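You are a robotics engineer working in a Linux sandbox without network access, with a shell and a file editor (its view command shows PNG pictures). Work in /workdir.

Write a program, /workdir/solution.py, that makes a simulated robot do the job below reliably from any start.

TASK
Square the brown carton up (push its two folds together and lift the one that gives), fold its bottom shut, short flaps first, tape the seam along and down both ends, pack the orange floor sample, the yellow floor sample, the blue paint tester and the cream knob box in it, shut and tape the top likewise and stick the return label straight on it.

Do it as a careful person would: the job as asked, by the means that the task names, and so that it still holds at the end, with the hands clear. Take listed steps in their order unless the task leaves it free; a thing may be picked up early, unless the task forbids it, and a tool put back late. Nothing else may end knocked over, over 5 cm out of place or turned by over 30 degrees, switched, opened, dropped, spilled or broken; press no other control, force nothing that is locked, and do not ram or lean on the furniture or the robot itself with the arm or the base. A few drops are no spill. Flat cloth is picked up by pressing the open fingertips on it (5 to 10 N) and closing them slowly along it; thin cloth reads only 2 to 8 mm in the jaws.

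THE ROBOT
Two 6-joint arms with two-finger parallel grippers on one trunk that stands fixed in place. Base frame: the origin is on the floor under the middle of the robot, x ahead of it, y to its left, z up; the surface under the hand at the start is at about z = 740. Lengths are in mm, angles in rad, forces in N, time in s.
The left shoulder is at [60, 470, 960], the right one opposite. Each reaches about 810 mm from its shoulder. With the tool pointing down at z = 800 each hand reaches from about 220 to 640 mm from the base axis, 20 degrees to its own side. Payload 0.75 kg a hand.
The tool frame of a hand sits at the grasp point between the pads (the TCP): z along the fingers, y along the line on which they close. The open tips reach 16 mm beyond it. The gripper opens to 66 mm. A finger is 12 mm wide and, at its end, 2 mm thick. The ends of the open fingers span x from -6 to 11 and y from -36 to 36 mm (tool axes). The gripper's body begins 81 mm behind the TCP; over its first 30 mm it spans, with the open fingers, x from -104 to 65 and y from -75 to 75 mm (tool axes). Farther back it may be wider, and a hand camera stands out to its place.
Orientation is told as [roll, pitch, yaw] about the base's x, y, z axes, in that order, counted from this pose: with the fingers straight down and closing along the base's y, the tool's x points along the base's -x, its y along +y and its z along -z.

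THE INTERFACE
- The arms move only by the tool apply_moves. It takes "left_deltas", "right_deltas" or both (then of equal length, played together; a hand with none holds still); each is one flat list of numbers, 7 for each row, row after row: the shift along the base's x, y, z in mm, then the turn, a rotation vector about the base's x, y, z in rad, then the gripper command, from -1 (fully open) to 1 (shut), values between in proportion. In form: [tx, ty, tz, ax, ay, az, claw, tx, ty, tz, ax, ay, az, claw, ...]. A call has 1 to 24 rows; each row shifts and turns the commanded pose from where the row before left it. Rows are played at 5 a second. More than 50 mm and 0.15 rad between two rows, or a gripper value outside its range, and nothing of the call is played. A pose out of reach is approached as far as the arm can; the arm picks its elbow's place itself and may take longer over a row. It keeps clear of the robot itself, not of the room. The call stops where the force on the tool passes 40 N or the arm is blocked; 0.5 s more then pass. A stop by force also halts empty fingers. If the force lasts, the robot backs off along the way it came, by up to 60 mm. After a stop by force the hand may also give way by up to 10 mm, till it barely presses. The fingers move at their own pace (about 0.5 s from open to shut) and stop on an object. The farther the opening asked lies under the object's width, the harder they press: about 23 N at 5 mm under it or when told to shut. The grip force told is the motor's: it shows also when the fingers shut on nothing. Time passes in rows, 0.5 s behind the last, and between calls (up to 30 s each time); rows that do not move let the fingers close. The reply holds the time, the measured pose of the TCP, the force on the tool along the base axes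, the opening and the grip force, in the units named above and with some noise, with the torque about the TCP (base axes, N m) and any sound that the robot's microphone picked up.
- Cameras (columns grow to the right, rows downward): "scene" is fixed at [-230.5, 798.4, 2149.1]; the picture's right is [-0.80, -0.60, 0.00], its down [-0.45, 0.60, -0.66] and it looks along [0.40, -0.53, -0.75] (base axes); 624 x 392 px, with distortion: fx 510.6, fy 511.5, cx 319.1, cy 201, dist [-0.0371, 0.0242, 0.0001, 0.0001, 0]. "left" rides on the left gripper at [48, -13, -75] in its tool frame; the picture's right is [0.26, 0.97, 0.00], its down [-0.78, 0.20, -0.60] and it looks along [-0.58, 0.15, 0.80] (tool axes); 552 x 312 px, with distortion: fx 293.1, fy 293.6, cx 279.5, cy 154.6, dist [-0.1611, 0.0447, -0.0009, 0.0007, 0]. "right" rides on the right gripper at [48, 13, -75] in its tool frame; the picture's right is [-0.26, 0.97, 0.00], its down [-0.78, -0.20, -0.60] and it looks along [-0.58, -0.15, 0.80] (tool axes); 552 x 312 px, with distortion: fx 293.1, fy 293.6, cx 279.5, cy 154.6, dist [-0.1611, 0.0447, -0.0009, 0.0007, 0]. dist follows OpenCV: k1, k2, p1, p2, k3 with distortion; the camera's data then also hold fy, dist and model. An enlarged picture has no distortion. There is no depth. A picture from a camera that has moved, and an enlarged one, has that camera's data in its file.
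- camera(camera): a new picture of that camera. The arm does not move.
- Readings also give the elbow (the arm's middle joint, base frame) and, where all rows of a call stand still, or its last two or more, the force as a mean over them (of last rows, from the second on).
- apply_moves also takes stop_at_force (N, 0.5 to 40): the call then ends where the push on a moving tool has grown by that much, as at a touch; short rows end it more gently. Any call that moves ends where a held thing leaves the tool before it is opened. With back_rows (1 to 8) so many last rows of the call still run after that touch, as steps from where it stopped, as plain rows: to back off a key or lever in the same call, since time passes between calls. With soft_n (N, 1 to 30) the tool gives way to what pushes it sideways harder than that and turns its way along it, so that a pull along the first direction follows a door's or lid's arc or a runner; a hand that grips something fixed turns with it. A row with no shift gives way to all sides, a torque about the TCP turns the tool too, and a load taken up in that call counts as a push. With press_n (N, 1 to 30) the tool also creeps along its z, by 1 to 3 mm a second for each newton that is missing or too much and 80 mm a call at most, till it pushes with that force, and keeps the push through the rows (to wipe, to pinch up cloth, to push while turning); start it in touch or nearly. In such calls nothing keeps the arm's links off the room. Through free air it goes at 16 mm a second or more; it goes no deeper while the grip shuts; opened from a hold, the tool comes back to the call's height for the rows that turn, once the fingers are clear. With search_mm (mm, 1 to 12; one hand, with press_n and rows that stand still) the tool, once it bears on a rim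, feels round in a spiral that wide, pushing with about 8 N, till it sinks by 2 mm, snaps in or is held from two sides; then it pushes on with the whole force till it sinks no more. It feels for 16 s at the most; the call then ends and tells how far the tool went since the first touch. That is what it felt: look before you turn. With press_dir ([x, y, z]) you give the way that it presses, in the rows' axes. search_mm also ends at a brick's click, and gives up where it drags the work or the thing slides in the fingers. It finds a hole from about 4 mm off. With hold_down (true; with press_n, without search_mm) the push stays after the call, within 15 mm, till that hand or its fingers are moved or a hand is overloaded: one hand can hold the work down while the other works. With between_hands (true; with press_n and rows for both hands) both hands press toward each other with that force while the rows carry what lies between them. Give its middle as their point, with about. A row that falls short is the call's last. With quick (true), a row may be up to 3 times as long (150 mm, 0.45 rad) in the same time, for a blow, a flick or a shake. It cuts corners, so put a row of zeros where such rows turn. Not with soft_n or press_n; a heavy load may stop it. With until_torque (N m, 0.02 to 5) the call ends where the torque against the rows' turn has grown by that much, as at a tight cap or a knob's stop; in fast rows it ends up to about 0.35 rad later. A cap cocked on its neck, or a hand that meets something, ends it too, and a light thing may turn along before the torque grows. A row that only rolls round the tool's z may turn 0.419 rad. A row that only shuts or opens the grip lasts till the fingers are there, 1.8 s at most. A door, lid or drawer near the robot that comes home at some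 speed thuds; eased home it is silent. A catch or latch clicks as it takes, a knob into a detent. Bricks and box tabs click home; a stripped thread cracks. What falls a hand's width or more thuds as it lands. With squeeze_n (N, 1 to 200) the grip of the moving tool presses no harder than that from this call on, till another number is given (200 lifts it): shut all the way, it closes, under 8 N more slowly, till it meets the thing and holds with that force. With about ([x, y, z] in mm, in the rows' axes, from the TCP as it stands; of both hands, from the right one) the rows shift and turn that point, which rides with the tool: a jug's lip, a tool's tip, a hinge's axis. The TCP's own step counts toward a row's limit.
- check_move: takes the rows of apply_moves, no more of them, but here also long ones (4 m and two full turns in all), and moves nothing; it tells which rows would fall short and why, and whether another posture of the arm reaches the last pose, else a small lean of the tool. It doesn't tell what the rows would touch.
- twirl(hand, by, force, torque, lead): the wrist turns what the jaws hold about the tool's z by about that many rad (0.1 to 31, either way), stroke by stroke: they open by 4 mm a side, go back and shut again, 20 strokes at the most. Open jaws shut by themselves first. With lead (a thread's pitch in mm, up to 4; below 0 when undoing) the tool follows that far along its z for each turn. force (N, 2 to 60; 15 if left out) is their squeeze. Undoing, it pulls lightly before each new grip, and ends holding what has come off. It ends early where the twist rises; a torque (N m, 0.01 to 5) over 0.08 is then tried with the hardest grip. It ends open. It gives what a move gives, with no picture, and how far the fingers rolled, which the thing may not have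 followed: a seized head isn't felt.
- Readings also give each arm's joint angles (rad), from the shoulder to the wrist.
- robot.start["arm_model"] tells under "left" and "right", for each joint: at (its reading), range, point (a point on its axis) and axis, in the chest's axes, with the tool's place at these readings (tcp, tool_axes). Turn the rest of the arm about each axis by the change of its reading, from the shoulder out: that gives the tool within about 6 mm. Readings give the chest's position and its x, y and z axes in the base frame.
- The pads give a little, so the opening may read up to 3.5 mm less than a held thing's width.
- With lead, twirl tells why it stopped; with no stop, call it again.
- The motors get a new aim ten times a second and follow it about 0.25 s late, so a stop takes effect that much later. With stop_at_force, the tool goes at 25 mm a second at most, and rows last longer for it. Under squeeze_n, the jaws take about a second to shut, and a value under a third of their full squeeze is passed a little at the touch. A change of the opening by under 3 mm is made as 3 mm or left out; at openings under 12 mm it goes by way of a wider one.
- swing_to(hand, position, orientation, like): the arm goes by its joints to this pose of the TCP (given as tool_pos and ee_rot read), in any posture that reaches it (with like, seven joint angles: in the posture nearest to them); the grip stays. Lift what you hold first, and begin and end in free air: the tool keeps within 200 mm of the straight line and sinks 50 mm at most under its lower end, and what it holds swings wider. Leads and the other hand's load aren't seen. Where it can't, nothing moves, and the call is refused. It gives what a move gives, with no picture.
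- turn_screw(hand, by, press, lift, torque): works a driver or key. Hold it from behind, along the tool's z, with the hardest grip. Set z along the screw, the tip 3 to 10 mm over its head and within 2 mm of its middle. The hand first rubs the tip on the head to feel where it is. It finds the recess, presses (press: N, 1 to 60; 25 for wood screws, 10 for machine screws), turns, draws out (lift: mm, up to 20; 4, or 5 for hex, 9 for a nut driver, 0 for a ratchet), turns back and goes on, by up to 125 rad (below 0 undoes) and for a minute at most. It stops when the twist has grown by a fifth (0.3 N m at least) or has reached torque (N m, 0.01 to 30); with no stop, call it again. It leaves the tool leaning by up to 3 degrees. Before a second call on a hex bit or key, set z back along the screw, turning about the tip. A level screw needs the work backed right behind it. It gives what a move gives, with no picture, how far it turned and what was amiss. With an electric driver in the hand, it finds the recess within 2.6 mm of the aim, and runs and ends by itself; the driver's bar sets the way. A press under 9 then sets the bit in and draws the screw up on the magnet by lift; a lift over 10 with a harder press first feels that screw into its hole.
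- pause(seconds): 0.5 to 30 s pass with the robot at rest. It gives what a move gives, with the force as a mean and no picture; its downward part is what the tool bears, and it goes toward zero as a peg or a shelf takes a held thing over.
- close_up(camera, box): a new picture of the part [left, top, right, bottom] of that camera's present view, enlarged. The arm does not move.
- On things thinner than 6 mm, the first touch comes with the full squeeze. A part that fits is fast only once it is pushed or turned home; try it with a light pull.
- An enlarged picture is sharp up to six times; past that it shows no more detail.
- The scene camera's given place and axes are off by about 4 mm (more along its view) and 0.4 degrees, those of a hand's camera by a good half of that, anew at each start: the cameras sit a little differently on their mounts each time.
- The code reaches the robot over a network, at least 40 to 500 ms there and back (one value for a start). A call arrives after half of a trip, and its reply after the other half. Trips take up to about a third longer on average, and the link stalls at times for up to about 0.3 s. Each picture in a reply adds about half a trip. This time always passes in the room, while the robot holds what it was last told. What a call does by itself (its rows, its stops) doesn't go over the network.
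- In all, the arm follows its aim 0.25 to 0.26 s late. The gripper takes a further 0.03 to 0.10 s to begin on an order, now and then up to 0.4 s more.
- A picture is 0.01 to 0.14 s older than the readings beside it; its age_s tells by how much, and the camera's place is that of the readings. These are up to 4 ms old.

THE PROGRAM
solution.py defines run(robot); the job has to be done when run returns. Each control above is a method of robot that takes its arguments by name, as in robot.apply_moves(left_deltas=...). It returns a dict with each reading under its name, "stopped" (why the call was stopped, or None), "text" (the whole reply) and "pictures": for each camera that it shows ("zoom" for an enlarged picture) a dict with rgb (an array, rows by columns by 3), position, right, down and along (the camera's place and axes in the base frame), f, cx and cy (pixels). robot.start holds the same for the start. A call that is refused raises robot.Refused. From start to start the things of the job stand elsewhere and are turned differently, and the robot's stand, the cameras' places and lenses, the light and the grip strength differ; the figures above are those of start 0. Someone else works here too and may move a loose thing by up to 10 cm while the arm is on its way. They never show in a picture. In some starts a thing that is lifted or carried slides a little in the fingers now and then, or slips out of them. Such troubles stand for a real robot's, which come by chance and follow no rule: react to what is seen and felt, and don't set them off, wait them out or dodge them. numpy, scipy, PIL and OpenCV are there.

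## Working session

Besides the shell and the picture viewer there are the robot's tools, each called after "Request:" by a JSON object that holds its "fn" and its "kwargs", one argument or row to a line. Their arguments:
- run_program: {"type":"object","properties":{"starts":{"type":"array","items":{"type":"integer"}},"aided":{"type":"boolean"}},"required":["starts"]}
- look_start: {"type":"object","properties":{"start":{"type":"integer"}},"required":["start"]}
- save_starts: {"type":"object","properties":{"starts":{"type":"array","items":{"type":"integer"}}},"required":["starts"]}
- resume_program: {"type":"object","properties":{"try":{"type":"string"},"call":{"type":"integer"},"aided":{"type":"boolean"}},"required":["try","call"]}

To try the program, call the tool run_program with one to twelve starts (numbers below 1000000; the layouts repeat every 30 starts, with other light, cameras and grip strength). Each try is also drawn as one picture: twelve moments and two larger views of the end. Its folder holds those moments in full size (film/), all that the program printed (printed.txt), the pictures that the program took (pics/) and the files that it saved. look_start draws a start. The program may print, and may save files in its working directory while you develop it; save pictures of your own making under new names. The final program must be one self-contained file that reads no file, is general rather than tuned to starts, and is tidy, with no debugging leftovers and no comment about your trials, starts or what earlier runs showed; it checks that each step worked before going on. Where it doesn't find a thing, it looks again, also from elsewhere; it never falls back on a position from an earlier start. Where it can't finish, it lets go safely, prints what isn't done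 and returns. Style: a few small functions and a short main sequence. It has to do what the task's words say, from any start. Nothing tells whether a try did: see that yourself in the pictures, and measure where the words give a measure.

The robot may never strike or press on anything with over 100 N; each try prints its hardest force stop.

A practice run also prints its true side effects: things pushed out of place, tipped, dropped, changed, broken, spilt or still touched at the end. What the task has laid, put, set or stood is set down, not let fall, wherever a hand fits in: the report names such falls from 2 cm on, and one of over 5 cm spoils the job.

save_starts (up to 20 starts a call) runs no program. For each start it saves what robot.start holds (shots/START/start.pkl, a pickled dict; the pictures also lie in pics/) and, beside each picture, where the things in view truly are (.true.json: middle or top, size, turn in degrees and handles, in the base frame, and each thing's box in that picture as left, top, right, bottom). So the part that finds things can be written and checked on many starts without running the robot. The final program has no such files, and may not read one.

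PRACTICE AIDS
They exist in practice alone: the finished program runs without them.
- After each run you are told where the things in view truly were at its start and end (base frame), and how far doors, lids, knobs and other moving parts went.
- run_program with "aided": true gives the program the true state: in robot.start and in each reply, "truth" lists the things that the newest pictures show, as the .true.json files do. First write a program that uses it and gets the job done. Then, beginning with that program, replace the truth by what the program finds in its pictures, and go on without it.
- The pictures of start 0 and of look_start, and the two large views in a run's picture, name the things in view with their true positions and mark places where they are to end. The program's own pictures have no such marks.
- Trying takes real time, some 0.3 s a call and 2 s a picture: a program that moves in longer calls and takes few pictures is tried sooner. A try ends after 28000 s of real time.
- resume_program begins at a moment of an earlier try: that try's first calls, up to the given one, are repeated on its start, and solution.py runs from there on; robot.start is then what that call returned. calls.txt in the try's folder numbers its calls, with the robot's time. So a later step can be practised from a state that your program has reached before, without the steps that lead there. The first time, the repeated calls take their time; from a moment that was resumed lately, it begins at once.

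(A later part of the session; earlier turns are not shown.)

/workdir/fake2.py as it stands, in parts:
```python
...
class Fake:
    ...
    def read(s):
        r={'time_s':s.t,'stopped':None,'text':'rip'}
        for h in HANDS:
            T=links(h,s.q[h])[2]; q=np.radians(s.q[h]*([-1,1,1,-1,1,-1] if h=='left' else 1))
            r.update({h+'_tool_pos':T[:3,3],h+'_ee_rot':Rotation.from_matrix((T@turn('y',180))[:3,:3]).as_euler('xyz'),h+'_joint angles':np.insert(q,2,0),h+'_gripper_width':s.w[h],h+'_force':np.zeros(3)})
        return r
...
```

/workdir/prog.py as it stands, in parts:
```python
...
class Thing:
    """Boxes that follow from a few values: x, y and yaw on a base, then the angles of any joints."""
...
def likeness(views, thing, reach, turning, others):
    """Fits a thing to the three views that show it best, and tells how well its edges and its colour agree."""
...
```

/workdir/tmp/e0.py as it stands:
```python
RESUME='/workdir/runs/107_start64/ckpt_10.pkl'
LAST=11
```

```bash
cd /workdir; grep -n "def label_shows" -A 40 src/8_*.py; cat build.py; cat tmp/go.sh
```

```text
286:def label_shows(cell):
287-    """Whether a hand's camera shows the label lying straight on the carton's top."""
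288-    for arm in reversed(cell.arms):
289-        label = Thing("label", [upright(0, 0, 114, 76, 0, 0.6)], colour="white", turning=45, values=(-36, 0, 90))
290-        label.base = rim_frame(cell.carton) @ shift(z=6.5)
291-        view = look(cell, arm, label.pose()[:3, 3], 260, side=(0, 0, 1))
292-        if likeness([view], label, 40, 30, ()) > 0.7 and abs(label.values[2] - 90) < 10:
293-            return True
294-    return False
"""build.py [final]: src/*.py -> prog.py, and solution.py (with the practice harness unless final)"""
import glob,sys
text=''.join(open(f).read() for f in sorted(glob.glob('/workdir/src/*.py')))
open('/workdir/prog.py','w').write(text)
if 'final' in sys.argv: open('/workdir/solution.py','w').write(text)
elif len(sys.argv)>1: open('/workdir/solution.py','w').write(text+'\n\n'+open('/workdir/harness.py').read()+'\n'+open(sys.argv[1]).read())
#!/bin/bash
# go.sh [run ckpt [last]] : builds solution.py for a resume
cd /workdir; echo -n > tmp/e0.py
[ -n "$1" ] && { d=$(ls -d runs/$1); echo "RESUME='/workdir/$d/ckpt_$2.pkl'" >> tmp/e0.py; grep "== checkpoint $2 " $d/log.txt; }
[ -n "$3" ] && echo "LAST=$3" >> tmp/e0.py
python3 build.py tmp/e0.py
```

```bash
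cd /workdir; diff -r tmp/src116 src; cat src/9_*.py
```

```text
diff -r tmp/src116/7_goods.py src/7_goods.py
7c7
< PACKING_TILT = 12
---
> PACKING_TILT, LABEL_OPENING = 12, 30
28c28
<     opening = 22 if thing is cell.label else min(breadth(thing) + 20, OPEN)
---
>     opening = LABEL_OPENING if thing is cell.label else min(breadth(thing) + 20, OPEN)
46c46
<         arm.opening = 22 if thing is cell.label else OPEN
---
>         arm.opening = LABEL_OPENING if thing is cell.label else OPEN
diff -r tmp/src116/8_tape.py src/8_tape.py
227,228c227,228
< def peel_label(cell, deeper):
<     """Peels the label off its feeder by its free end, reaching in further the more askew the hand is; gives its azimuth."""
---
> def peel_label(cell, height):
>     """Peels the label off its feeder, the pads flat to its free end at a height; gives the hand's azimuth to it."""
233c233
<         return min(cell.room(arm, way, [cell.label], 22), 18)
---
>         return min(cell.room(arm, way, [cell.label], LABEL_OPENING), 18)
235,236c235,236
<     grasps = [tip_at([-46 + deeper + (68 - tilt + abs(azimuth)) / 8, 0, 73], lean(azimuth, tilt, 90))
<               for azimuth in (0, -8, 8, -16, 16, -25, 25, 35) for tilt in (68, 60, 52)]
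---
>     grasps = [tip_at([-46 + abs(azimuth) / 8, 0, height], turn("y", slope) @ lean(azimuth, 90, 90))
>               for azimuth in (0, -8, 8, -16, 16, -25, 25, 35) for slope in (22, 30, 38)]
242c242
<     return np.degrees(np.arctan2(grasp[1, 2], grasp[0, 2]))
---
>     return np.degrees(np.arcsin(grasp[1, 2]))
256c256
< def stick_label(cell, deeper):
---
> def stick_label(cell, height):
263c263
<     grasp = turn("y", -24) @ tip_at([0, 0, 0], lean(peel_label(cell, deeper), 66, 90))
---
>     grasp = tip_at([0, 0, 0], lean(peel_label(cell, height), 90, 90))
287,292c287,294
<     """Whether the label is seen to lie straight on the carton's top."""
<     label = Thing("label", [upright(0, 0, 114, 76, 0, 0.6)], colour="white", turning=45, values=(-36, 0, 90))
<     label.base = rim_frame(cell.carton) @ shift(z=6.5)
<     views = [look(cell, arm, label.pose()[:3, 3], 260, side=(0, 0, 1)) for arm in cell.arms]
<     fit = likeness(views, label, 40, 30, ())
<     return fit > 0.7 and abs(label.values[2] - 90) < 10
---
>     """Whether a hand's camera shows the label lying straight on the carton's top."""
>     for arm in reversed(cell.arms):
>         label = Thing("label", [upright(0, 0, 114, 76, 0, 0.6)], colour="white", turning=45, values=(-36, 0, 90))
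>         label.base = rim_frame(cell.carton) @ shift(z=6.5)
>         view = look(cell, arm, label.pose()[:3, 3], 260, side=(0, 0, 1))
>         if likeness([view], label, 40, 30, ()) > 0.7 and abs(label.values[2] - 90) < 10:
>             return True
>     return False
diff -r tmp/src116/9_main.py src/9_main.py
195c195
<     until(cell, lambda: label_shows(cell), stick_label, [0], [4], [7], [2])
---
>     until(cell, lambda: label_shows(cell), stick_label, [73], [68], [78], [71])


# ---------------------------------------------------------------- the job

FLAPS = NEAR, RIGHT_FLAP, FAR, LEFT_FLAP
FLAT_SIZE, STANDING_SIZE = (262, 380), (166, 226)
FLAT_PLACES = (462, -20, 0), (456, -20, -1), (460, -8, 0), (458, 4, 0), (455, -10, -4), (458, 42, 6)
TAPING_STANDS = np.array([(386, -82, 47), (386, -66, 50), (390, -52, 53), (368, -117, 37)])
FIRST_STAND, LYING, PACKING_STAND, LABELLING_STAND = (395, -50, 0), (467, -40, 0), (385, 40, 0), (400, 10, 15)


def let_go(cell):
    """Sets down what the hands hold, opens them and takes them out of the way."""
    for arm in cell.arms:
        arm.load = arm.load if holds(arm) else None
        with suppress(Trouble):
            if arm.load is cell.gun:
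                put_gun_back(cell)
            elif arm.load:
                set_down(cell, arm, arm.load.values)
        with suppress(Trouble):
            if arm.load:
                cell.go(arm, shift(z=TABLE - arm.goal[2, 3]) @ arm.goal, step=5, stop_at_force=12)
            arm.load, pinching = None, arm.opening == 0 and arm.width() > 1
            cell.go(arm, arm.pose(), push=[0, 0, 0], step=8, free=False)
            cell.grip({arm: min(arm.width() + 20, OPEN)}, squeeze_n=200)
            if arm.clearance([arm.joints()], cell.obstacles(arm)) < 40:
                cell.go(arm, shift(z=10 if pinching else 50) @ arm.goal @ shift(z=-50 * pinching), step=12)
        arm.contact = TIP
    with suppress(Trouble):
        rest(cell)


def until(cell, done, step, *variants):
    """Tries a step in one variant after the other until a check says that it is done."""
    name = step.__name__.replace("_", " ")
    for variant in variants:
        problem = "it did not take"
        try:
            step(cell, *variant)
        except Trouble as trouble:
            problem = trouble
            let_go(cell)
        if done():
            return
        print(f"Not yet done, {name}: {problem}")
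    raise Trouble(f"'{name}' failed each time")


def seen(cell, joints=None):
    """The carton's values as fresh pictures show them."""
    if not watch_carton(cell, cell.arms, joints or {}):
        raise Trouble("the carton is not as expected")
    return cell.carton.values


def clear_bench(cell):
    """Brings the goods out of the carton's way and, if it can yet, into the left hand's reach, the easiest first."""
    failures, area = {thing: 0 for thing in cell.goods if thing in cell.things}, work_area(cell)
    for _ in range(20):
        stages = {thing: difficulty(cell, thing) for thing in failures}
        cell.reserved = np.array([*area, *[corridor(cell, thing) for thing in stages if stages[thing] == 2]])
        waiting = [thing for thing in stages if not is_ready(cell, thing) and (failures[thing] < 3 or apart(thing.solids(), area) <= 0)]
        if not waiting:
            return
        thing = min(waiting, key=lambda thing: (failures[thing], stages[thing], -thing.values[1]))
        try:
            bring_on(cell, thing, stages[thing])
        except Trouble as trouble:
            print(f"Not yet done, lay the {thing.name} ready: {trouble}")
            failures[thing] += 1
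            let_go(cell)
            search(cell, thing, cell.arms)
            rest(cell)
    raise Trouble("the goods could not be laid ready")


def footprints(places, size):
    return np.array([on_table(*place) @ upright(0, 0, *size, 0, 120) for place in places])


def room_at(cell, places, size):
    """The least gap that the carton has at these places to the gun and the feeder."""
    return min(apart(footprint[None], cell.solids([cell.carton, *cell.goods])) for footprint in footprints(places, size))


def flat_way(cell):
    """From where the flat carton goes next to where it is squared. If it has far to turn, it swings out round the feeder."""
    start = cell.carton.values[:3]
    end = max(FLAT_PLACES, key=lambda place: min(room_at(cell, [place], FLAT_SIZE), 6))
    stops = grid([445], range(-20, 91, 10), [(start[2] + end[2]) / 2]) if abs(start[2] - end[2]) > 55 else [end]
    return np.linspace(max(stops, key=lambda stop: min(room_at(cell, np.linspace(start, stop, 5)[1:], FLAT_SIZE), 3)), end, 4)


def work_area(cell):
    """The room that the carton and the hands still need."""
    if cell.carton.pitch:
        return WORK_AREA
    way = flat_way(cell)
    return np.r_[shift(y=max(way[-1, 1] - 4, 0)) @ WORK_AREA, footprints(way, np.add(FLAT_SIZE, 14))]


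def taping_stand(cell):
    """The first stand with room for the carton and for the gun at its right end, or else the best."""
    def room(place):
        return min(room_at(cell, [place], STANDING_SIZE), 20) + 5 * min(start_level(cell, place)[0] + 3, 0)

    return max(TAPING_STANDS - [0, 0, 6 * cell.carton.sealed], key=room)


def square_up(cell):
    def slide_flat(cell):
        slide(cell, flat_way(cell)[0])

    seen(cell)
    until(cell, lambda: (abs(seen(cell)[:3] - flat_way(cell)[-1]) < [10, 12, 4]).all(), slide_flat, *[[]] * 6)
    until(cell, lambda: seen(cell, {FAR: (-70, 0)})[FAR] < -22, raise_flap, [2.5], [0.5], [4.5], [2.5], [-1])
    until(cell, lambda: 82 < seen(cell, {WALL: (0, 110), FAR: (-70, 10)})[WALL] < 102, lift_wall, [], [])


def tip(cell, step, place, joints=None):
    """Stands the carton up or lays it down at a place. If it leaves the hands, it may have fallen either way."""
    carton, pitch = cell.carton, 90 - cell.carton.pitch
    states = carton.placed(carton.values[:3], carton.pitch), carton.placed(place, pitch)

    def is_tipped():
        for state in sorted(states, key=lambda state: state[1] != carton.pitch):
            carton.values, carton.pitch, carton.sealed = map(copy, state)
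            if watch_carton(cell, cell.arms, joints or {}):
                return carton.pitch == pitch and (pitch or (abs(carton.values[:3] - place) < [25, 40, 12]).all())
        raise Trouble("the carton is not as expected")

    until(cell, is_tipped, step, *[[place]] * 3)


def stand(cell, place):
    tip(cell, stand_up, place, {WALL: (80, 100), **{k: (-45 * (k == FAR) - 15, 20) for k in FLAPS}})


def shut_short_flaps(cell):
    short = [RIGHT_FLAP, LEFT_FLAP]
    until(cell, lambda: seen(cell, {k: (40, 115) for k in short})[short].min() > 83, fold_short_flaps, [], [], [])


def shut_and_tape(cell):
    if cell.carton.values[[NEAR, FAR]].min() < 39:
        fold_long_flaps(cell, taping_stand(cell))
    else:
        shut_again(cell)
    watch_carton(cell, [cell.right], {}, 15, 6)
    take_gun(cell)
    try:
        run_tape(cell, start_tape(cell))
        end_tape(cell)
    finally:
        draw_off(cell)
    put_gun_back(cell)


def is_taped(cell):
    shows = tape_shows(cell) if watch_carton(cell, cell.arms, {}) else np.zeros(1, bool)
    if shows[2:-2].sum() < 6:
        seen(cell, {NEAR: (-60, 90), FAR: (-60, 90)})
    return shows.all()


def seal(cell):
    until(cell, lambda: is_taped(cell), shut_and_tape, *[[]] * 5)


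def turn_over(cell):
    tip(cell, lay_down, LYING)
    stand(cell, PACKING_STAND)


def pack_one(cell, thing, lost):
    if lost:
        search(cell, thing, cell.arms)
        rest(cell)
        clear_bench(cell)
    cell.travel(cell.right, rest_pose(cell.right))
    stow(cell, thing)


def pack(cell):
    for thing in cell.goods:
        until(cell, lambda: thing not in cell.things, pack_one, [thing, False], *[[thing, True]] * 4)
        seen(cell)


def label(cell):
    slide(cell, LABELLING_STAND)
    seen(cell)
    cell.travel(cell.left, rest_pose(cell.left))
    until(cell, lambda: label_shows(cell), stick_label, [73], [68], [78], [71])


STEPS = [("find the things", lambda cell: survey(cell)), ("lay the goods ready", clear_bench), ("square the carton", square_up),
         ("stand it up", lambda cell: stand(cell, FIRST_STAND)), ("fold the short bottom flaps", shut_short_flaps),
         ("shut and tape the bottom", seal),
         ("turn it over", turn_over), ("pack it", pack), ("fold the short top flaps", shut_short_flaps),
         ("shut and tape the top", seal),
         ("label it", label), ("clear the hands", rest)]


def run(robot):
    cell = Cell(robot)
    for number, (_, step) in enumerate(STEPS):
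        try:
            step(cell)
        except Exception as trouble:
            print(f"Stopped: {trouble}. Not done:", ", ".join(name for name, _ in STEPS[number:]))
            let_go(cell)
            return
```

```bash
cd /workdir; python3 - <<'E'
p='src/8_tape.py'
s=open(p).read()
s=s.replace("    for arm in reversed(cell.arms):\n        label = Thing(","    for arm in cell.arms:\n        label = Thing(")
s=s.replace("likeness([view], label, 40, 30, ()) > 0.7","likeness([view], label, 40, 30, ()) > 0.5")
open(p,'w').write(s)
E
sed -n 222,300p src/8_tape.py; tmp/go.sh 107_start64 10 11
```

```text
    def shape(self, joints):
        return np.array([self.boxes[0], shift(27) @ turn("y", *joints) @ self.boxes[1]])


def peel_label(cell, height):
    """Peels the label off its feeder, the pads flat to its free end at a height; gives the hand's azimuth to it."""
    arm = cell.right

    def room(grasp):
        way = [cell.label.pose() @ pose for pose in (grasp @ shift(z=-40), grasp, *PEEL @ grasp)]
        return min(cell.room(arm, way, [cell.label], LABEL_OPENING), 18)

    grasps = [tip_at([-46 + abs(azimuth) / 8, 0, height], turn("y", slope) @ lean(azimuth, 90, 90))
              for azimuth in (0, -8, 8, -16, 16, -25, 25, 35) for slope in (22, 30, 38)]
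    grasp, pinch = hover(cell, arm, cell.label, sorted(grasps, key=room, reverse=True))
    cell.settle({arm: shift(z=8) @ pinch @ shift(z=-40)})
    cell.settle({arm: pinch}, step=6)
    cell.grip({arm: 0})
    cell.go(arm, *[cell.label.pose() @ peel @ grasp for peel in PEEL], step=8)
    return np.degrees(np.arcsin(grasp[1, 2]))


def label_grasp(cell, base):
    """The right hand's pose to the label that hangs from it, between what the left camera shows and what was meant."""
    for attempt in range(2):
        label, middle = HeldLabel(base), base @ turn("y", 13) @ shift(46)
        views = [look(cell, cell.left, middle[:3, 3], 280, attempt, middle[:3, 2])]
        if (coloured(views, "white", apply(middle, grid(span(24, 6), span(24, 6), [0]))).mean() > 0.15
                and locate(views, label, 16, 18, {3: (12, 27)}, step=4) > 0.6):
            return inverse(label.pose(label.values * [0, 1, 0.6, 1])) @ cell.right.goal
    raise Trouble("the label does not hang from the fingers")


def stick_label(cell, height):
    """Lays the label on the near flap, far end first, and presses it on."""
    (left, right), rim = cell.arms, rim_frame(cell.carton)

    def over(y, z):
        return rim @ shift(-36, y, 6.5 + z) @ turn("z", 90) @ turn("y", 24)

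    grasp = tip_at([0, 0, 0], lean(peel_label(cell, height), 90, 90))
    cell.travel(right, over(-30, 130) @ grasp, step=15)
    cell.settle({right: over(-30, 100) @ grasp})
    grasp = label_grasp(cell, over(-30, 100))
    cell.settle({right: over(-28, 75) @ grasp}, step=10)
    cell.go(right, *[over(y, z) @ grasp for y, z in ((-30, 55), (-35, 40), (-40, 25), (-43, 12), (-44, 3))], step=4, free=False)
    left.opening, hold = 0, rim @ tip_at([-36, 20, 6.5], lean(-90, 30))
    cell.travel(left, shift(z=60) @ hold)
    cell.go(left, shift(z=8) @ hold)
    cell.go(left, hold, push=[0, 0, -8], step=4, free=False)
    cell.grip({right: 14})
    cell.go(right, over(-52, 8) @ grasp, over(-70, 10) @ grasp, step=3)
    cell.go(right, over(-130, 60) @ grasp)
    cell.go(left, shift(z=15) @ hold, push=[0, 0, 0])
    left.opening = 48
    for y in (45, 15, -15, -45):
        spot = rim @ tip_at([-36, y, 6.5], lean(-90, 30))
        cell.go(left, shift(z=15) @ spot)
        cell.go(left, spot, push=[0, 0, -8], step=5, free=False)
        cell.go(left, shift(z=15) @ spot, push=[0, 0, 0])
    cell.go(left, shift(z=70) @ spot)


def label_shows(cell):
    """Whether a hand's camera shows the label lying straight on the carton's top."""
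    for arm in cell.arms:
        label = Thing("label", [upright(0, 0, 114, 76, 0, 0.6)], colour="white", turning=45, values=(-36, 0, 90))
        label.base = rim_frame(cell.carton) @ shift(z=6.5)
        view = look(cell, arm, label.pose()[:3, 3], 260, side=(0, 0, 1))
        if likeness([view], label, 40, 30, ()) > 0.5 and abs(label.values[2] - 90) < 10:
            return True
    return False
591/1235 == checkpoint 10 after shut and tape the top 
```

Request:
{"fn": "resume_program", "kwargs": {
  "try": "107_start64",
  "call": 591,
  "aided": true
}}

```text
start 64: the program ran to its end; ended at 1346 s after 57 calls; force stops 0; side effects: none; picture: runs/119_start64/film.png
truly, at the start (base frame, mm): brown carton middle [430.0, 92.0, 742.0], turned -79.0 degrees; orange floor sample middle [364.0, 264.0, 750.0], turned 164.0 degrees; brown carton inside top [386.0, 84.0, 823.0], turned -79.0 degrees; yellow floor sample middle [512.0, 346.0, 750.0], turned 107.0 degrees; blue paint tester middle [651.0, 128.0, 760.0], turned -68.0 degrees; cream knob box middle [634.0, 258.0, 759.0], turned -137.0 degrees; return label middle [718.0, -260.0, 815.0], turned -86.0 degrees; brown carton left top flap middle [511.0, 137.0, 748.0], turned to 0.0 degrees (shut 90.0, open 0.0); brown carton left wall middle [425.0, 121.0, 748.0], turned to 2.0 degrees (shut 90.0, open 0.0); brown carton back bottom flap middle [370.0, -82.0, 751.0], turned to 0.0 degrees (shut 90.0, open 0.0); brown carton front top flap middle [520.0, 109.0, 742.0], turned to 0.0 degrees (shut 90.0, open 0.0); brown carton left bottom flap middle [339.0, 105.0, 748.0], turned to 0.0 degrees (shut 90.0, open 0.0); brown carton front bottom flap middle [340.0, 75.0, 742.0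], turned to 0.0 degrees (shut 90.0, open 0.0); brown carton back wall middle [460.0, -65.0, 751.0], turned to 178.0 degrees (shut 90.0, open 0.0); brown carton back top flap middle [549.0, -49.0, 751.0], turned to 0.0 degrees (shut 90.0, open 0.0); red tape gun middle [431.0, -336.0, 769.0], turned 8.0 degrees
truly, at the end (base frame, mm): brown carton middle [478.0, 28.0, 792.0], turned -73.0 degrees; return label middle [367.0, 1.0, 845.0], turned 16.0 degrees; brown carton right top flap middle [421.0, -61.0, 836.0], turned to 94.3 degrees (shut 90.0, open 0.0); brown carton right wall middle [432.0, -100.0, 792.0], turned to 91.8 degrees (shut 90.0, open 0.0); brown carton left top flap middle [377.0, 74.0, 838.0], turned to 92.0 degrees (shut 90.0, open 0.0); brown carton back top flap middle [359.0, -3.0, 843.0], turned to 90.3 degrees (shut 90.0, open 0.0); brown carton front top flap middle [439.0, 16.0, 843.0], turned to 90.4 degrees (shut 90.0, open 0.0); brown carton back wall middle [320.0, -15.0, 792.0], turned to 88.2 degrees (shut 90.0, open 0.0); brown carton left wall middle [366.0, 113.0, 792.0], turned to 91.8 degrees (shut 90.0, open 0.0); red tape gun middle [431.0, -335.0, 769.0], turned 9.0 degrees; label feeder middle [745.0, -257.0, 777.0], turned -86.0 degrees
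truly, parts that move: brown carton left top flap turns from 90 (shut) to 0 (open) degrees: 0 at the start, 0 to 92 on the way, 92 at the end; brown carton left wall turns from 90 (shut) to 0 (open) degrees: 2 at the start, 2 to 91.8 on the way, 91.8 at the end; brown carton back bottom flap turns from 90 (shut) to 0 (open) degrees: 0 at the start, 0 to 0 on the way, 0 at the end; brown carton front top flap turns from 90 (shut) to 0 (open) degrees: 0 at the start, 0 to 90.4 on the way, 90.4 at the end; brown carton left bottom flap turns from 90 (shut) to 0 (open) degrees: 0 at the start, 0 to 0 on the way, 0 at the end; brown carton front bottom flap turns from 90 (shut) to 0 (open) degrees: 0 at the start, 0 to 0 on the way, 0 at the end; brown carton back wall turns from 90 (shut) to 0 (open) degrees: 178 at the start, 88.2 to 178 on the way, 88.2 at the end; brown carton back top flap turns from 90 (shut) to 0 (open) degrees: 0 at the start, 0 to 90.4 on the way, 90.3 at the end
done
```

```bash
cd /workdir; cat runs/119_start64/printed.txt | tail -8; python3 build.py final; wc solution.py; python3 -m pyflakes solution.py 2>&1 | head; grep -n "open(\|pickle\|truth\|import " solution.py | head -20; cp solution.py tmp/final_v2.py
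```

```text
done
 1961 12117 96124 solution.py
python3.13: No module named pyflakes
5:import re
6:from contextlib import suppress
7:from copy import copy
8:from itertools import islice, product
10:import cv2
11:import numpy as np
12:from scipy.spatial.transform import Rotation
```

Request:
{"fn": "run_program", "kwargs": {
  "starts": [2025,2026,2027,2028,2029,2030,2031,2032,2033,2034,2036,2044]
}}

```text
start 2025: the program ran to its end; ended at 1596 s after 639 calls; force stops 0; side effects: none; picture: runs/120_start2025/film.png
truly, at the start (base frame, mm): brown carton middle [428.0, 20.0, 742.0], turned -90.0 degrees; orange floor sample middle [337.0, 238.0, 750.0], turned -102.0 degrees; brown carton inside top [383.0, 20.0, 823.0], turned -90.0 degrees; yellow floor sample middle [468.0, 214.0, 750.0], turned -168.0 degrees; blue paint tester middle [594.0, 300.0, 760.0], turned 28.0 degrees; cream knob box middle [617.0, 117.0, 759.0], turned 81.0 degrees; return label middle [648.0, -250.0, 815.0], turned -90.0 degrees; brown carton back bottom flap middle [337.0, -140.0, 751.0], turned to 0.0 degrees (shut 90.0, open 0.0); brown carton right bottom flap middle [341.0, -170.0, 745.0], turned to -0.0 degrees (shut 90.0, open 0.0); brown carton front bottom flap middle [337.0, 20.0, 742.0], turned to 0.0 degrees (shut 90.0, open 0.0); brown carton left bottom flap middle [341.0, 50.0, 748.0], turned to 0.0 degrees (shut 90.0, open 0.0); brown carton back wall middle [428.0, -140.0, 751.0], turned to 178.0 degrees (shut 90.0, open 0.0); brown carton right wall middle [428.0, -170.0, 745.0], turned to 2.0 degrees (shut 90.0, open 0.0); brown carton left wall middle [428.0, 50.0, 748.0], turned to 2.0 degrees (shut 90.0, open 0.0); brown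 carton left top flap middle [515.0, 50.0, 748.0], turned to 0.0 degrees (shut 90.0, open 0.0); brown carton back top flap middle [519.0, -140.0, 751.0], turned to 0.0 degrees (shut 90.0, open 0.0)
truly, at the end (base frame, mm): brown carton middle [476.0, 20.0, 792.0], turned -75.0 degrees; return label middle [356.0, -6.0, 845.0], turned 15.0 degrees; red tape gun middle [446.0, -375.0, 769.0], turned 1.0 degrees; brown carton left wall middle [367.0, 108.0, 792.0], turned to 90.9 degrees (shut 90.0, open 0.0); brown carton left top flap middle [377.0, 69.0, 837.0], turned to 92.7 degrees (shut 90.0, open 0.0); brown carton right top flap middle [416.0, -68.0, 837.0], turned to 92.9 degrees (shut 90.0, open 0.0); brown carton right wall middle [426.0, -108.0, 792.0], turned to 90.9 degrees (shut 90.0, open 0.0)
truly, parts that move: brown carton back bottom flap turns from 90 (shut) to 0 (open) degrees: 0 at the start, -77.6 to 90.6 on the way, 90 at the end; brown carton right bottom flap turns from 90 (shut) to 0 (open) degrees: -0 at the start, -7.8 to 167 on the way, 89.7 at the end; brown carton front bottom flap turns from 90 (shut) to 0 (open) degrees: 0 at the start, -0.1 to 90.6 on the way, 90 at the end; brown carton left bottom flap turns from 90 (shut) to 0 (open) degrees: 0 at the start, -12.6 to 167.5 on the way, 89.7 at the end; brown carton back wall turns from 90 (shut) to 0 (open) degrees: 178 at the start, 45 to 178 on the way, 89.1 at the end; brown carton right wall turns from 90 (shut) to 0 (open) degrees: 2 at the start, 2 to 135 on the way, 90.9 at the end; brown carton left wall turns from 90 (shut) to 0 (open) degrees: 2 at the start, 2 to 135 on the way, 90.9 at the end; brown carton left top flap turns from 90 (shut) to 0 (open) degrees: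 0 at the start, -11.8 to 163 on the way, 92.7 at the end

start 2026: the program ran to its end; ended at 1494 s after 670 calls; force stops 0; side effects: none; picture: runs/120_start2026/film.png
truly, at the start (base frame, mm): brown carton middle [439.0, 22.0, 742.0], turned -82.0 degrees; orange floor sample middle [312.0, 311.0, 750.0], turned -156.0 degrees; brown carton inside top [395.0, 15.0, 823.0], turned -82.0 degrees; yellow floor sample middle [501.0, 233.0, 750.0], turned 20.0 degrees; blue paint tester middle [474.0, 364.0, 760.0], turned 98.0 degrees; cream knob box middle [643.0, 165.0, 759.0], turned 102.0 degrees; return label middle [700.0, -206.0, 815.0], turned -99.0 degrees; brown carton back bottom flap middle [371.0, -150.0, 751.0], turned to 0.0 degrees (shut 90.0, open 0.0); brown carton front bottom flap middle [349.0, 9.0, 742.0], turned to 0.0 degrees (shut 90.0, open 0.0); brown carton left bottom flap middle [348.0, 39.0, 748.0], turned to 0.0 degrees (shut 90.0, open 0.0); brown carton back wall middle [462.0, -137.0, 751.0], turned to 178.0 degrees (shut 90.0, open 0.0); brown carton left wall middle [435.0, 51.0, 748.0], turned to 2.0 degrees (shut 90.0, open 0.0); brown carton back top flap middle [552.0, -124.0, 751.0], turned to 0.0 degrees (shut 90.0, open 0.0); brown carton front top flap middle [530.0, 34.0, 742.0], turned to 0.0 degrees (shut 90.0, open 0.0); brown carton left top flap middle [522.0, 64.0, 748.0], turned to 0.0 degrees (shut 90.0, open 0.0); red tape gun middle [438.0, -338.0, 769.0], turned 17.0 degrees
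truly, at the end (base frame, mm): brown carton middle [475.0, 33.0, 792.0], turned -74.0 degrees; return label middle [361.0, -1.0, 845.0], turned 17.0 degrees; red tape gun middle [431.0, -380.0, 769.0], turned 24.0 degrees; brown carton left wall middle [365.0, 118.0, 792.0], turned to 90.6 degrees (shut 90.0, open 0.0); brown carton left top flap middle [376.0, 79.0, 836.0], turned to 94.6 degrees (shut 90.0, open 0.0); brown carton right top flap middle [417.0, -57.0, 836.0], turned to 94.3 degrees (shut 90.0, open 0.0); brown carton right wall middle [428.0, -96.0, 792.0], turned to 90.6 degrees (shut 90.0, open 0.0)
truly, parts that move: brown carton back bottom flap turns from 90 (shut) to 0 (open) degrees: 0 at the start, -78.2 to 90.6 on the way, 90 at the end; brown carton front bottom flap turns from 90 (shut) to 0 (open) degrees: 0 at the start, -0.1 to 90.6 on the way, 90 at the end; brown carton left bottom flap turns from 90 (shut) to 0 (open) degrees: 0 at the start, -13.6 to 167.2 on the way, 89.7 at the end; brown carton back wall turns from 90 (shut) to 0 (open) degrees: 178 at the start, 45 to 178 on the way, 89.4 at the end; brown carton left wall turns from 90 (shut) to 0 (open) degrees: 2 at the start, 2 to 135 on the way, 90.6 at the end; brown carton back top flap turns from 90 (shut) to 0 (open) degrees: 0 at the start, -3.4 to 90.6 on the way, 90.5 at the end; brown carton front top flap turns from 90 (shut) to 0 (open) degrees: 0 at the start, -0.5 to 90.5 on the way, 90.4 at the end; brown carton left top flap turns from 90 (shut) to 0 (open) degrees: 0 at the start, -12.6 to 167 on the way, 94.6 at the end
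Not yet done, lay the yellow sample ready: the yellow sample is not in the fingers
Not yet done, pack one: a move was stopped (stopped in row 5 (left hand): the held thing left the tool; the commanded pose is now the measured one)

start 2027: the program ran to its end; ended at 1522 s after 748 calls; force stops 0; side effects: none; picture: runs/120_start2027/film.png
truly, at the start (base frame, mm): orange floor sample middle [329.0, 315.0, 750.0], turned -73.0 degrees; brown carton inside top [323.0, 42.0, 823.0], turned -77.0 degrees; yellow floor sample middle [472.0, 276.0, 750.0], turned -114.0 degrees; blue paint tester middle [608.0, 95.0, 760.0], turned 142.0 degrees; cream knob box middle [577.0, 232.0, 759.0], turned -31.0 degrees; return label middle [667.0, -182.0, 815.0], turned -90.0 degrees; brown carton back bottom flap middle [314.0, -124.0, 751.0], turned to 0.0 degrees (shut 90.0, open 0.0); brown carton front bottom flap middle [277.0, 32.0, 742.0], turned to 0.0 degrees (shut 90.0, open 0.0); brown carton left bottom flap middle [274.0, 62.0, 748.0], turned to 0.0 degrees (shut 90.0, open 0.0); brown carton right bottom flap middle [325.0, -152.0, 745.0], turned to -0.0 degrees (shut 90.0, open 0.0); brown carton back wall middle [403.0, -103.0, 751.0], turned to 178.0 degrees (shut 90.0, open 0.0); brown carton left top flap middle [444.0, 102.0, 748.0], turned to 0.0 degrees (shut 90.0, open 0.0); brown carton left wall middle [359.0, 82.0, 748.0], turned to 2.0 degrees (shut 90.0, open 0.0); brown carton front top flap middle [455.0, 74.0, 742.0], turned to 0.0 degrees (shut 90.0, open 0.0); brown carton back top flap middle [492.0, -82.0, 751.0], turned to 0.0 degrees (shut 90.0, open 0.0); red tape gun middle [434.0, -264.0, 769.0],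 turned -3.0 degrees
truly, at the end (base frame, mm): brown carton middle [477.0, 26.0, 792.0], turned -65.0 degrees; return label middle [370.0, -25.0, 845.0], turned 21.0 degrees; red tape gun middle [428.0, -270.0, 769.0], turned -1.0 degrees; brown carton left wall middle [355.0, 96.0, 792.0], turned to 91.6 degrees (shut 90.0, open 0.0); brown carton right top flap middle [433.0, -70.0, 836.0], turned to 94.6 degrees (shut 90.0, open 0.0); brown carton left top flap middle [371.0, 58.0, 837.0], turned to 92.7 degrees (shut 90.0, open 0.0); brown carton right wall middle [448.0, -108.0, 792.0], turned to 91.6 degrees (shut 90.0, open 0.0); brown carton back top flap middle [363.0, -21.0, 843.0], turned to 90.4 degrees (shut 90.0, open 0.0)
truly, parts that move: brown carton back bottom flap turns from 90 (shut) to 0 (open) degrees: 0 at the start, -79.7 to 90.5 on the way, 90 at the end; brown carton front bottom flap turns from 90 (shut) to 0 (open) degrees: 0 at the start, -0.1 to 90.5 on the way, 90 at the end; brown carton left bottom flap turns from 90 (shut) to 0 (open) degrees: 0 at the start, -13 to 167 on the way, 89.7 at the end; brown carton right bottom flap turns from 90 (shut) to 0 (open) degrees: -0 at the start, -7.8 to 166.7 on the way, 89.7 at the end; brown carton back wall turns from 90 (shut) to 0 (open) degrees: 178 at the start, 45 to 178 on the way, 88.4 at the end; brown carton left top flap turns from 90 (shut) to 0 (open) degrees: 0 at the start, -12.5 to 165.3 on the way, 92.7 at the end; brown carton left wall turns from 90 (shut) to 0 (open) degrees: 2 at the start, 2 to 135 on the way, 91.6 at the end; brown carton front top flap turns from 90 (shut) to 0 (open) degrees: 0 at the start, -0.8 to 90.6 on the way, 90.5 at the end
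Not yet done, shut and tape: it did not take

start 2028: the program ran to its end; ended at 1457 s after 676 calls; force stops 0; side effects: none; picture: runs/120_start2028/film.png
truly, at the start (base frame, mm): brown carton middle [428.0, -94.0, 742.0], turned -88.0 degrees; orange floor sample middle [355.0, 105.0, 750.0], turned -15.0 degrees; brown carton inside top [383.0, -95.0, 823.0], turned -88.0 degrees; yellow floor sample middle [450.0, 299.0, 750.0], turned -152.0 degrees; blue paint tester middle [480.0, 107.0, 760.0], turned -158.0 degrees; cream knob box middle [639.0, -169.0, 759.0], turned -148.0 degrees; return label middle [652.0, -380.0, 815.0], turned -89.0 degrees; brown carton back bottom flap middle [341.0, -256.0, 751.0], turned to 0.0 degrees (shut 90.0, open 0.0); brown carton back wall middle [433.0, -254.0, 751.0], turned to 178.0 degrees (shut 90.0, open 0.0); brown carton left bottom flap middle [340.0, -66.0, 748.0], turned to 0.0 degrees (shut 90.0, open 0.0); brown carton left wall middle [427.0, -64.0, 748.0], turned to 2.0 degrees (shut 90.0, open 0.0); brown carton back top flap middle [524.0, -251.0, 751.0], turned to 0.0 degrees (shut 90.0, open 0.0); brown carton front bottom flap middle [337.0, -96.0, 742.0], turned to 0.0 degrees (shut 90.0, open 0.0); brown carton left top flap middle [515.0, -61.0, 748.0], turned to 0.0 degrees (shut 90.0, open 0.0); red tape gun middle [445.0, -496.0, 769.0], turned 13.0 degrees; brown carton front top flap middle [519.0, -91.0, 742.0], turned to 0.0 degrees (shut 90.0, open 0.0)
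truly, at the end (base frame, mm): brown carton middle [475.0, 12.0, 792.0], turned -76.0 degrees; return label middle [358.0, -14.0, 845.0], turned 14.0 degrees; red tape gun middle [440.0, -499.0, 769.0], turned 10.0 degrees; brown carton left wall middle [368.0, 104.0, 792.0], turned to 91.8 degrees (shut 90.0, open 0.0); brown carton left top flap middle [377.0, 64.0, 836.0], turned to 94.3 degrees (shut 90.0, open 0.0); brown carton right top flap middle [413.0, -73.0, 836.0], turned to 93.8 degrees (shut 90.0, open 0.0); brown carton right wall middle [421.0, -113.0, 792.0], turned to 91.8 degrees (shut 90.0, open 0.0)
truly, parts that move: brown carton back bottom flap turns from 90 (shut) to 0 (open) degrees: 0 at the start, -77.6 to 90.5 on the way, 90 at the end; brown carton back wall turns from 90 (shut) to 0 (open) degrees: 178 at the start, 45 to 178 on the way, 88.2 at the end; brown carton left bottom flap turns from 90 (shut) to 0 (open) degrees: 0 at the start, -13 to 167.3 on the way, 89.7 at the end; brown carton left wall turns from 90 (shut) to 0 (open) degrees: 2 at the start, 2 to 135 on the way, 91.8 at the end; brown carton back top flap turns from 90 (shut) to 0 (open) degrees: 0 at the start, -4.2 to 90.5 on the way, 90.3 at the end; brown carton front bottom flap turns from 90 (shut) to 0 (open) degrees: 0 at the start, -0.1 to 90.5 on the way, 90 at the end; brown carton left top flap turns from 90 (shut) to 0 (open) degrees: 0 at the start, -12.9 to 166.6 on the way, 94.3 at the end; brown carton front top flap turns from 90 (shut) to 0 (open) degrees: 0 at the start, -1.3 to 90.4 on the way, 90.3 at the end
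Not yet done, lay the paint tester ready: the paint tester is not in the fingers

start 2029: the program ran to its end; ended at 1401 s after 615 calls; force stops 0; side effects: none; picture: runs/120_start2029/film.png
truly, at the start (base frame, mm): brown carton middle [346.0, 22.0, 742.0], turned -85.0 degrees; orange floor sample middle [326.0, 193.0, 750.0], turned 21.0 degrees; brown carton inside top [301.0, 18.0, 823.0], turned -85.0 degrees; yellow floor sample middle [454.0, 234.0, 750.0], turned 96.0 degrees; blue paint tester middle [571.0, 178.0, 760.0], turned 1.0 degrees; cream knob box middle [585.0, 291.0, 759.0], turned -52.0 degrees; return label middle [680.0, -251.0, 815.0], turned -95.0 degrees; brown carton back wall middle [358.0, -138.0, 751.0], turned to 178.0 degrees (shut 90.0, open 0.0); brown carton left wall middle [343.0, 52.0, 748.0], turned to 2.0 degrees (shut 90.0, open 0.0); brown carton back bottom flap middle [267.0, -145.0, 751.0], turned to 0.0 degrees (shut 90.0, open 0.0); brown carton back top flap middle [449.0, -130.0, 751.0], turned to 0.0 degrees (shut 90.0, open 0.0); brown carton front bottom flap middle [255.0, 15.0, 742.0], turned to 0.0 degrees (shut 90.0, open 0.0); brown carton left bottom flap middle [256.0, 45.0, 748.0], turned to 0.0 degrees (shut 90.0, open 0.0); brown carton front top flap middle [437.0, 29.0, 742.0], turned to 0.0 degrees (shut 90.0, open 0.0); brown carton left top flap middle [430.0, 59.0, 748.0], turned to 0.0 degrees (shut 90.0, open 0.0); red tape gun middle [430.0, -321.0, 769.0], turned 5.0 degrees
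truly, at the end (base frame, mm): brown carton middle [472.0, 25.0, 792.0], turned -73.0 degrees; return label middle [370.0, -5.0, 845.0], turned 17.0 degrees; red tape gun middle [421.0, -320.0, 769.0], turned 3.0 degrees; brown carton left wall middle [360.0, 111.0, 792.0], turned to 92.1 degrees (shut 90.0, open 0.0); brown carton left top flap middle [370.0, 72.0, 836.0], turned to 94.4 degrees (shut 90.0, open 0.0); brown carton right top flap middle [415.0, -64.0, 836.0], turned to 94.3 degrees (shut 90.0, open 0.0); brown carton right wall middle [426.0, -103.0, 792.0], turned to 92.1 degrees (shut 90.0, open 0.0)
truly, parts that move: brown carton back wall turns from 90 (shut) to 0 (open) degrees: 178 at the start, 45 to 178 on the way, 87.9 at the end; brown carton left wall turns from 90 (shut) to 0 (open) degrees: 2 at the start, 2 to 135 on the way, 92.1 at the end; brown carton back bottom flap turns from 90 (shut) to 0 (open) degrees: 0 at the start, -79.6 to 90.5 on the way, 90 at the end; brown carton back top flap turns from 90 (shut) to 0 (open) degrees: 0 at the start, -4.9 to 90.4 on the way, 90.4 at the end; brown carton front bottom flap turns from 90 (shut) to 0 (open) degrees: 0 at the start, -0.1 to 90.4 on the way, 90 at the end; brown carton left bottom flap turns from 90 (shut) to 0 (open) degrees: 0 at the start, -12.1 to 167.1 on the way, 89.7 at the end; brown carton front top flap turns from 90 (shut) to 0 (open) degrees: 0 at the start, -0.2 to 90.4 on the way, 90.3 at the end; brown carton left top flap turns from 90 (shut) to 0 (open) degrees: 0 at the start, -12.9 to 166.7 on the way, 94.4 at the end

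start 2030: the program ran to its end; ended at 1620 s after 618 calls; force stops 0; side effects: none; picture: runs/120_start2030/film.png
truly, at the start (base frame, mm): brown carton middle [428.0, 70.0, 742.0], turned -90.0 degrees; orange floor sample middle [304.0, 298.0, 750.0], turned 29.0 degrees; brown carton inside top [383.0, 70.0, 823.0], turned -90.0 degrees; yellow floor sample middle [416.0, 275.0, 750.0], turned -92.0 degrees; blue paint tester middle [637.0, 248.0, 760.0], turned 18.0 degrees; cream knob box middle [484.0, 366.0, 759.0], turned -83.0 degrees; return label middle [648.0, -200.0, 815.0], turned -90.0 degrees; brown carton back bottom flap middle [337.0, -90.0, 751.0], turned to 0.0 degrees (shut 90.0, open 0.0); brown carton back wall middle [428.0, -90.0, 751.0], turned to 178.0 degrees (shut 90.0, open 0.0); brown carton front bottom flap middle [337.0, 70.0, 742.0], turned to 0.0 degrees (shut 90.0, open 0.0); brown carton left bottom flap middle [341.0, 100.0, 748.0], turned to 0.0 degrees (shut 90.0, open 0.0); brown carton left wall middle [428.0, 100.0, 748.0], turned to 2.0 degrees (shut 90.0, open 0.0); brown carton back top flap middle [519.0, -90.0, 751.0], turned to 0.0 degrees (shut 90.0, open 0.0); brown carton left top flap middle [515.0, 100.0, 748.0], turned to 0.0 degrees (shut 90.0, open 0.0); brown carton front top flap middle [519.0, 70.0, 742.0], turned to 0.0 degrees (shut 90.0, open 0.0); red tape gun middle [452.0, -318.0, 769.0], turned 5.0 degrees
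truly, at the end (base frame, mm): brown carton middle [481.0, 28.0, 792.0], turned -74.0 degrees; return label middle [366.0, -2.0, 845.0], turned 17.0 degrees; red tape gun middle [450.0, -318.0, 769.0], turned 2.0 degrees; brown carton left wall middle [371.0, 115.0, 792.0], turned to 91.1 degrees (shut 90.0, open 0.0); brown carton left top flap middle [381.0, 75.0, 837.0], turned to 93.5 degrees (shut 90.0, open 0.0); brown carton right top flap middle [422.0, -61.0, 836.0], turned to 93.8 degrees (shut 90.0, open 0.0); brown carton right wall middle [432.0, -101.0, 792.0], turned to 91.1 degrees (shut 90.0, open 0.0)
truly, parts that move: brown carton back bottom flap turns from 90 (shut) to 0 (open) degrees: 0 at the start, -82.2 to 90.6 on the way, 90 at the end; brown carton back wall turns from 90 (shut) to 0 (open) degrees: 178 at the start, 45 to 178 on the way, 88.9 at the end; brown carton front bottom flap turns from 90 (shut) to 0 (open) degrees: 0 at the start, -0.1 to 90.5 on the way, 90 at the end; brown carton left bottom flap turns from 90 (shut) to 0 (open) degrees: 0 at the start, -13.2 to 167.2 on the way, 89.7 at the end; brown carton left wall turns from 90 (shut) to 0 (open) degrees: 2 at the start, 2 to 135 on the way, 91.1 at the end; brown carton back top flap turns from 90 (shut) to 0 (open) degrees: 0 at the start, -4.3 to 90.5 on the way, 90.4 at the end; brown carton left top flap turns from 90 (shut) to 0 (open) degrees: 0 at the start, -12.2 to 164.4 on the way, 93.5 at the end; brown carton front top flap turns from 90 (shut) to 0 (open) degrees: 0 at the start, -0.8 to 90.5 on the way, 90.4 at the end

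start 2031: the program ran to its end; ended at 1627 s after 744 calls; force stops 0; side effects: none; picture: runs/120_start2031/film.png
truly, at the start (base frame, mm): brown carton middle [400.0, 49.0, 742.0], turned -96.0 degrees; orange floor sample middle [315.0, 316.0, 750.0], turned 109.0 degrees; brown carton inside top [355.0, 54.0, 823.0], turned -96.0 degrees; yellow floor sample middle [450.0, 297.0, 750.0], turned 140.0 degrees; blue paint tester middle [624.0, 299.0, 760.0], turned 156.0 degrees; cream knob box middle [599.0, 33.0, 759.0], turned 176.0 degrees; return label middle [680.0, -283.0, 815.0], turned -66.0 degrees; brown carton back wall middle [383.0, -110.0, 751.0], turned to 178.0 degrees (shut 90.0, open 0.0); brown carton back bottom flap middle [292.0, -100.0, 751.0], turned to 0.0 degrees (shut 90.0, open 0.0); brown carton front bottom flap middle [309.0, 59.0, 742.0], turned to 0.0 degrees (shut 90.0, open 0.0); brown carton left bottom flap middle [316.0, 88.0, 748.0], turned to 0.0 degrees (shut 90.0, open 0.0); brown carton left wall middle [403.0, 79.0, 748.0], turned to 2.0 degrees (shut 90.0, open 0.0); brown carton back top flap middle [474.0, -119.0, 751.0], turned to 0.0 degrees (shut 90.0, open 0.0); brown carton front top flap middle [490.0, 40.0, 742.0], turned to 0.0 degrees (shut 90.0, open 0.0); brown carton left top flap middle [490.0, 70.0, 748.0], turned to 0.0 degrees (shut 90.0, open 0.0); red tape gun middle [425.0, -388.0, 769.0], turned 6.0 degrees
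truly, at the end (base frame, mm): brown carton middle [443.0, -30.0, 792.0], turned -50.0 degrees; blue paint tester middle [393.0, -72.0, 788.0], turned 106.0 degrees; return label middle [680.0, -283.0, 815.0], turned -66.0 degrees; red tape gun middle [302.0, -324.0, 767.0], turned 23.0 degrees; brown carton back top flap middle [342.0, -114.0, 867.0], turned to 53.4 degrees (shut 90.0, open 0.0); brown carton right top flap middle [426.0, -137.0, 837.0], turned to 92.8 degrees (shut 90.0, open 0.0); brown carton back wall middle [317.0, -135.0, 792.0], turned to 89.7 degrees (shut 90.0, open 0.0); brown carton right wall middle [452.0, -168.0, 792.0], turned to 90.3 degrees (shut 90.0, open 0.0); brown carton front top flap middle [418.0, -51.0, 867.0], turned to 53.4 degrees (shut 90.0, open 0.0); brown carton left top flap middle [334.0, -28.0, 837.0], turned to 92.9 degrees (shut 90.0, open 0.0); brown carton right bottom flap middle [426.0, -137.0, 745.0], turned to 89.7 degrees (shut 90.0, open 0.0)
truly, parts that move: brown carton back wall turns from 90 (shut) to 0 (open) degrees: 178 at the start, 45 to 178 on the way, 89.7 at the end; brown carton back bottom flap turns from 90 (shut) to 0 (open) degrees: 0 at the start, -85.4 to 90.7 on the way, 90 at the end; brown carton front bottom flap turns from 90 (shut) to 0 (open) degrees: 0 at the start, -0.1 to 90.6 on the way, 90 at the end; brown carton left bottom flap turns from 90 (shut) to 0 (open) degrees: 0 at the start, -11 to 166.9 on the way, 89.7 at the end; brown carton left wall turns from 90 (shut) to 0 (open) degrees: 2 at the start, 2 to 135 on the way, 90.3 at the end; brown carton back top flap turns from 90 (shut) to 0 (open) degrees: 0 at the start, -4.1 to 90.5 on the way, 53.4 at the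 end; brown carton front top flap turns from 90 (shut) to 0 (open) degrees: 0 at the start, -2.6 to 90.5 on the way, 53.4 at the end; brown carton left top flap turns from 90 (shut) to 0 (open) degrees: 0 at the start, -11.3 to 164.3 on the way, 92.9 at the end
Not yet done, shut and tape: the tape gun was not found
Not yet done, shut and tape: the tape gun was not found
Not yet done, shut and tape: the tape gun was not found
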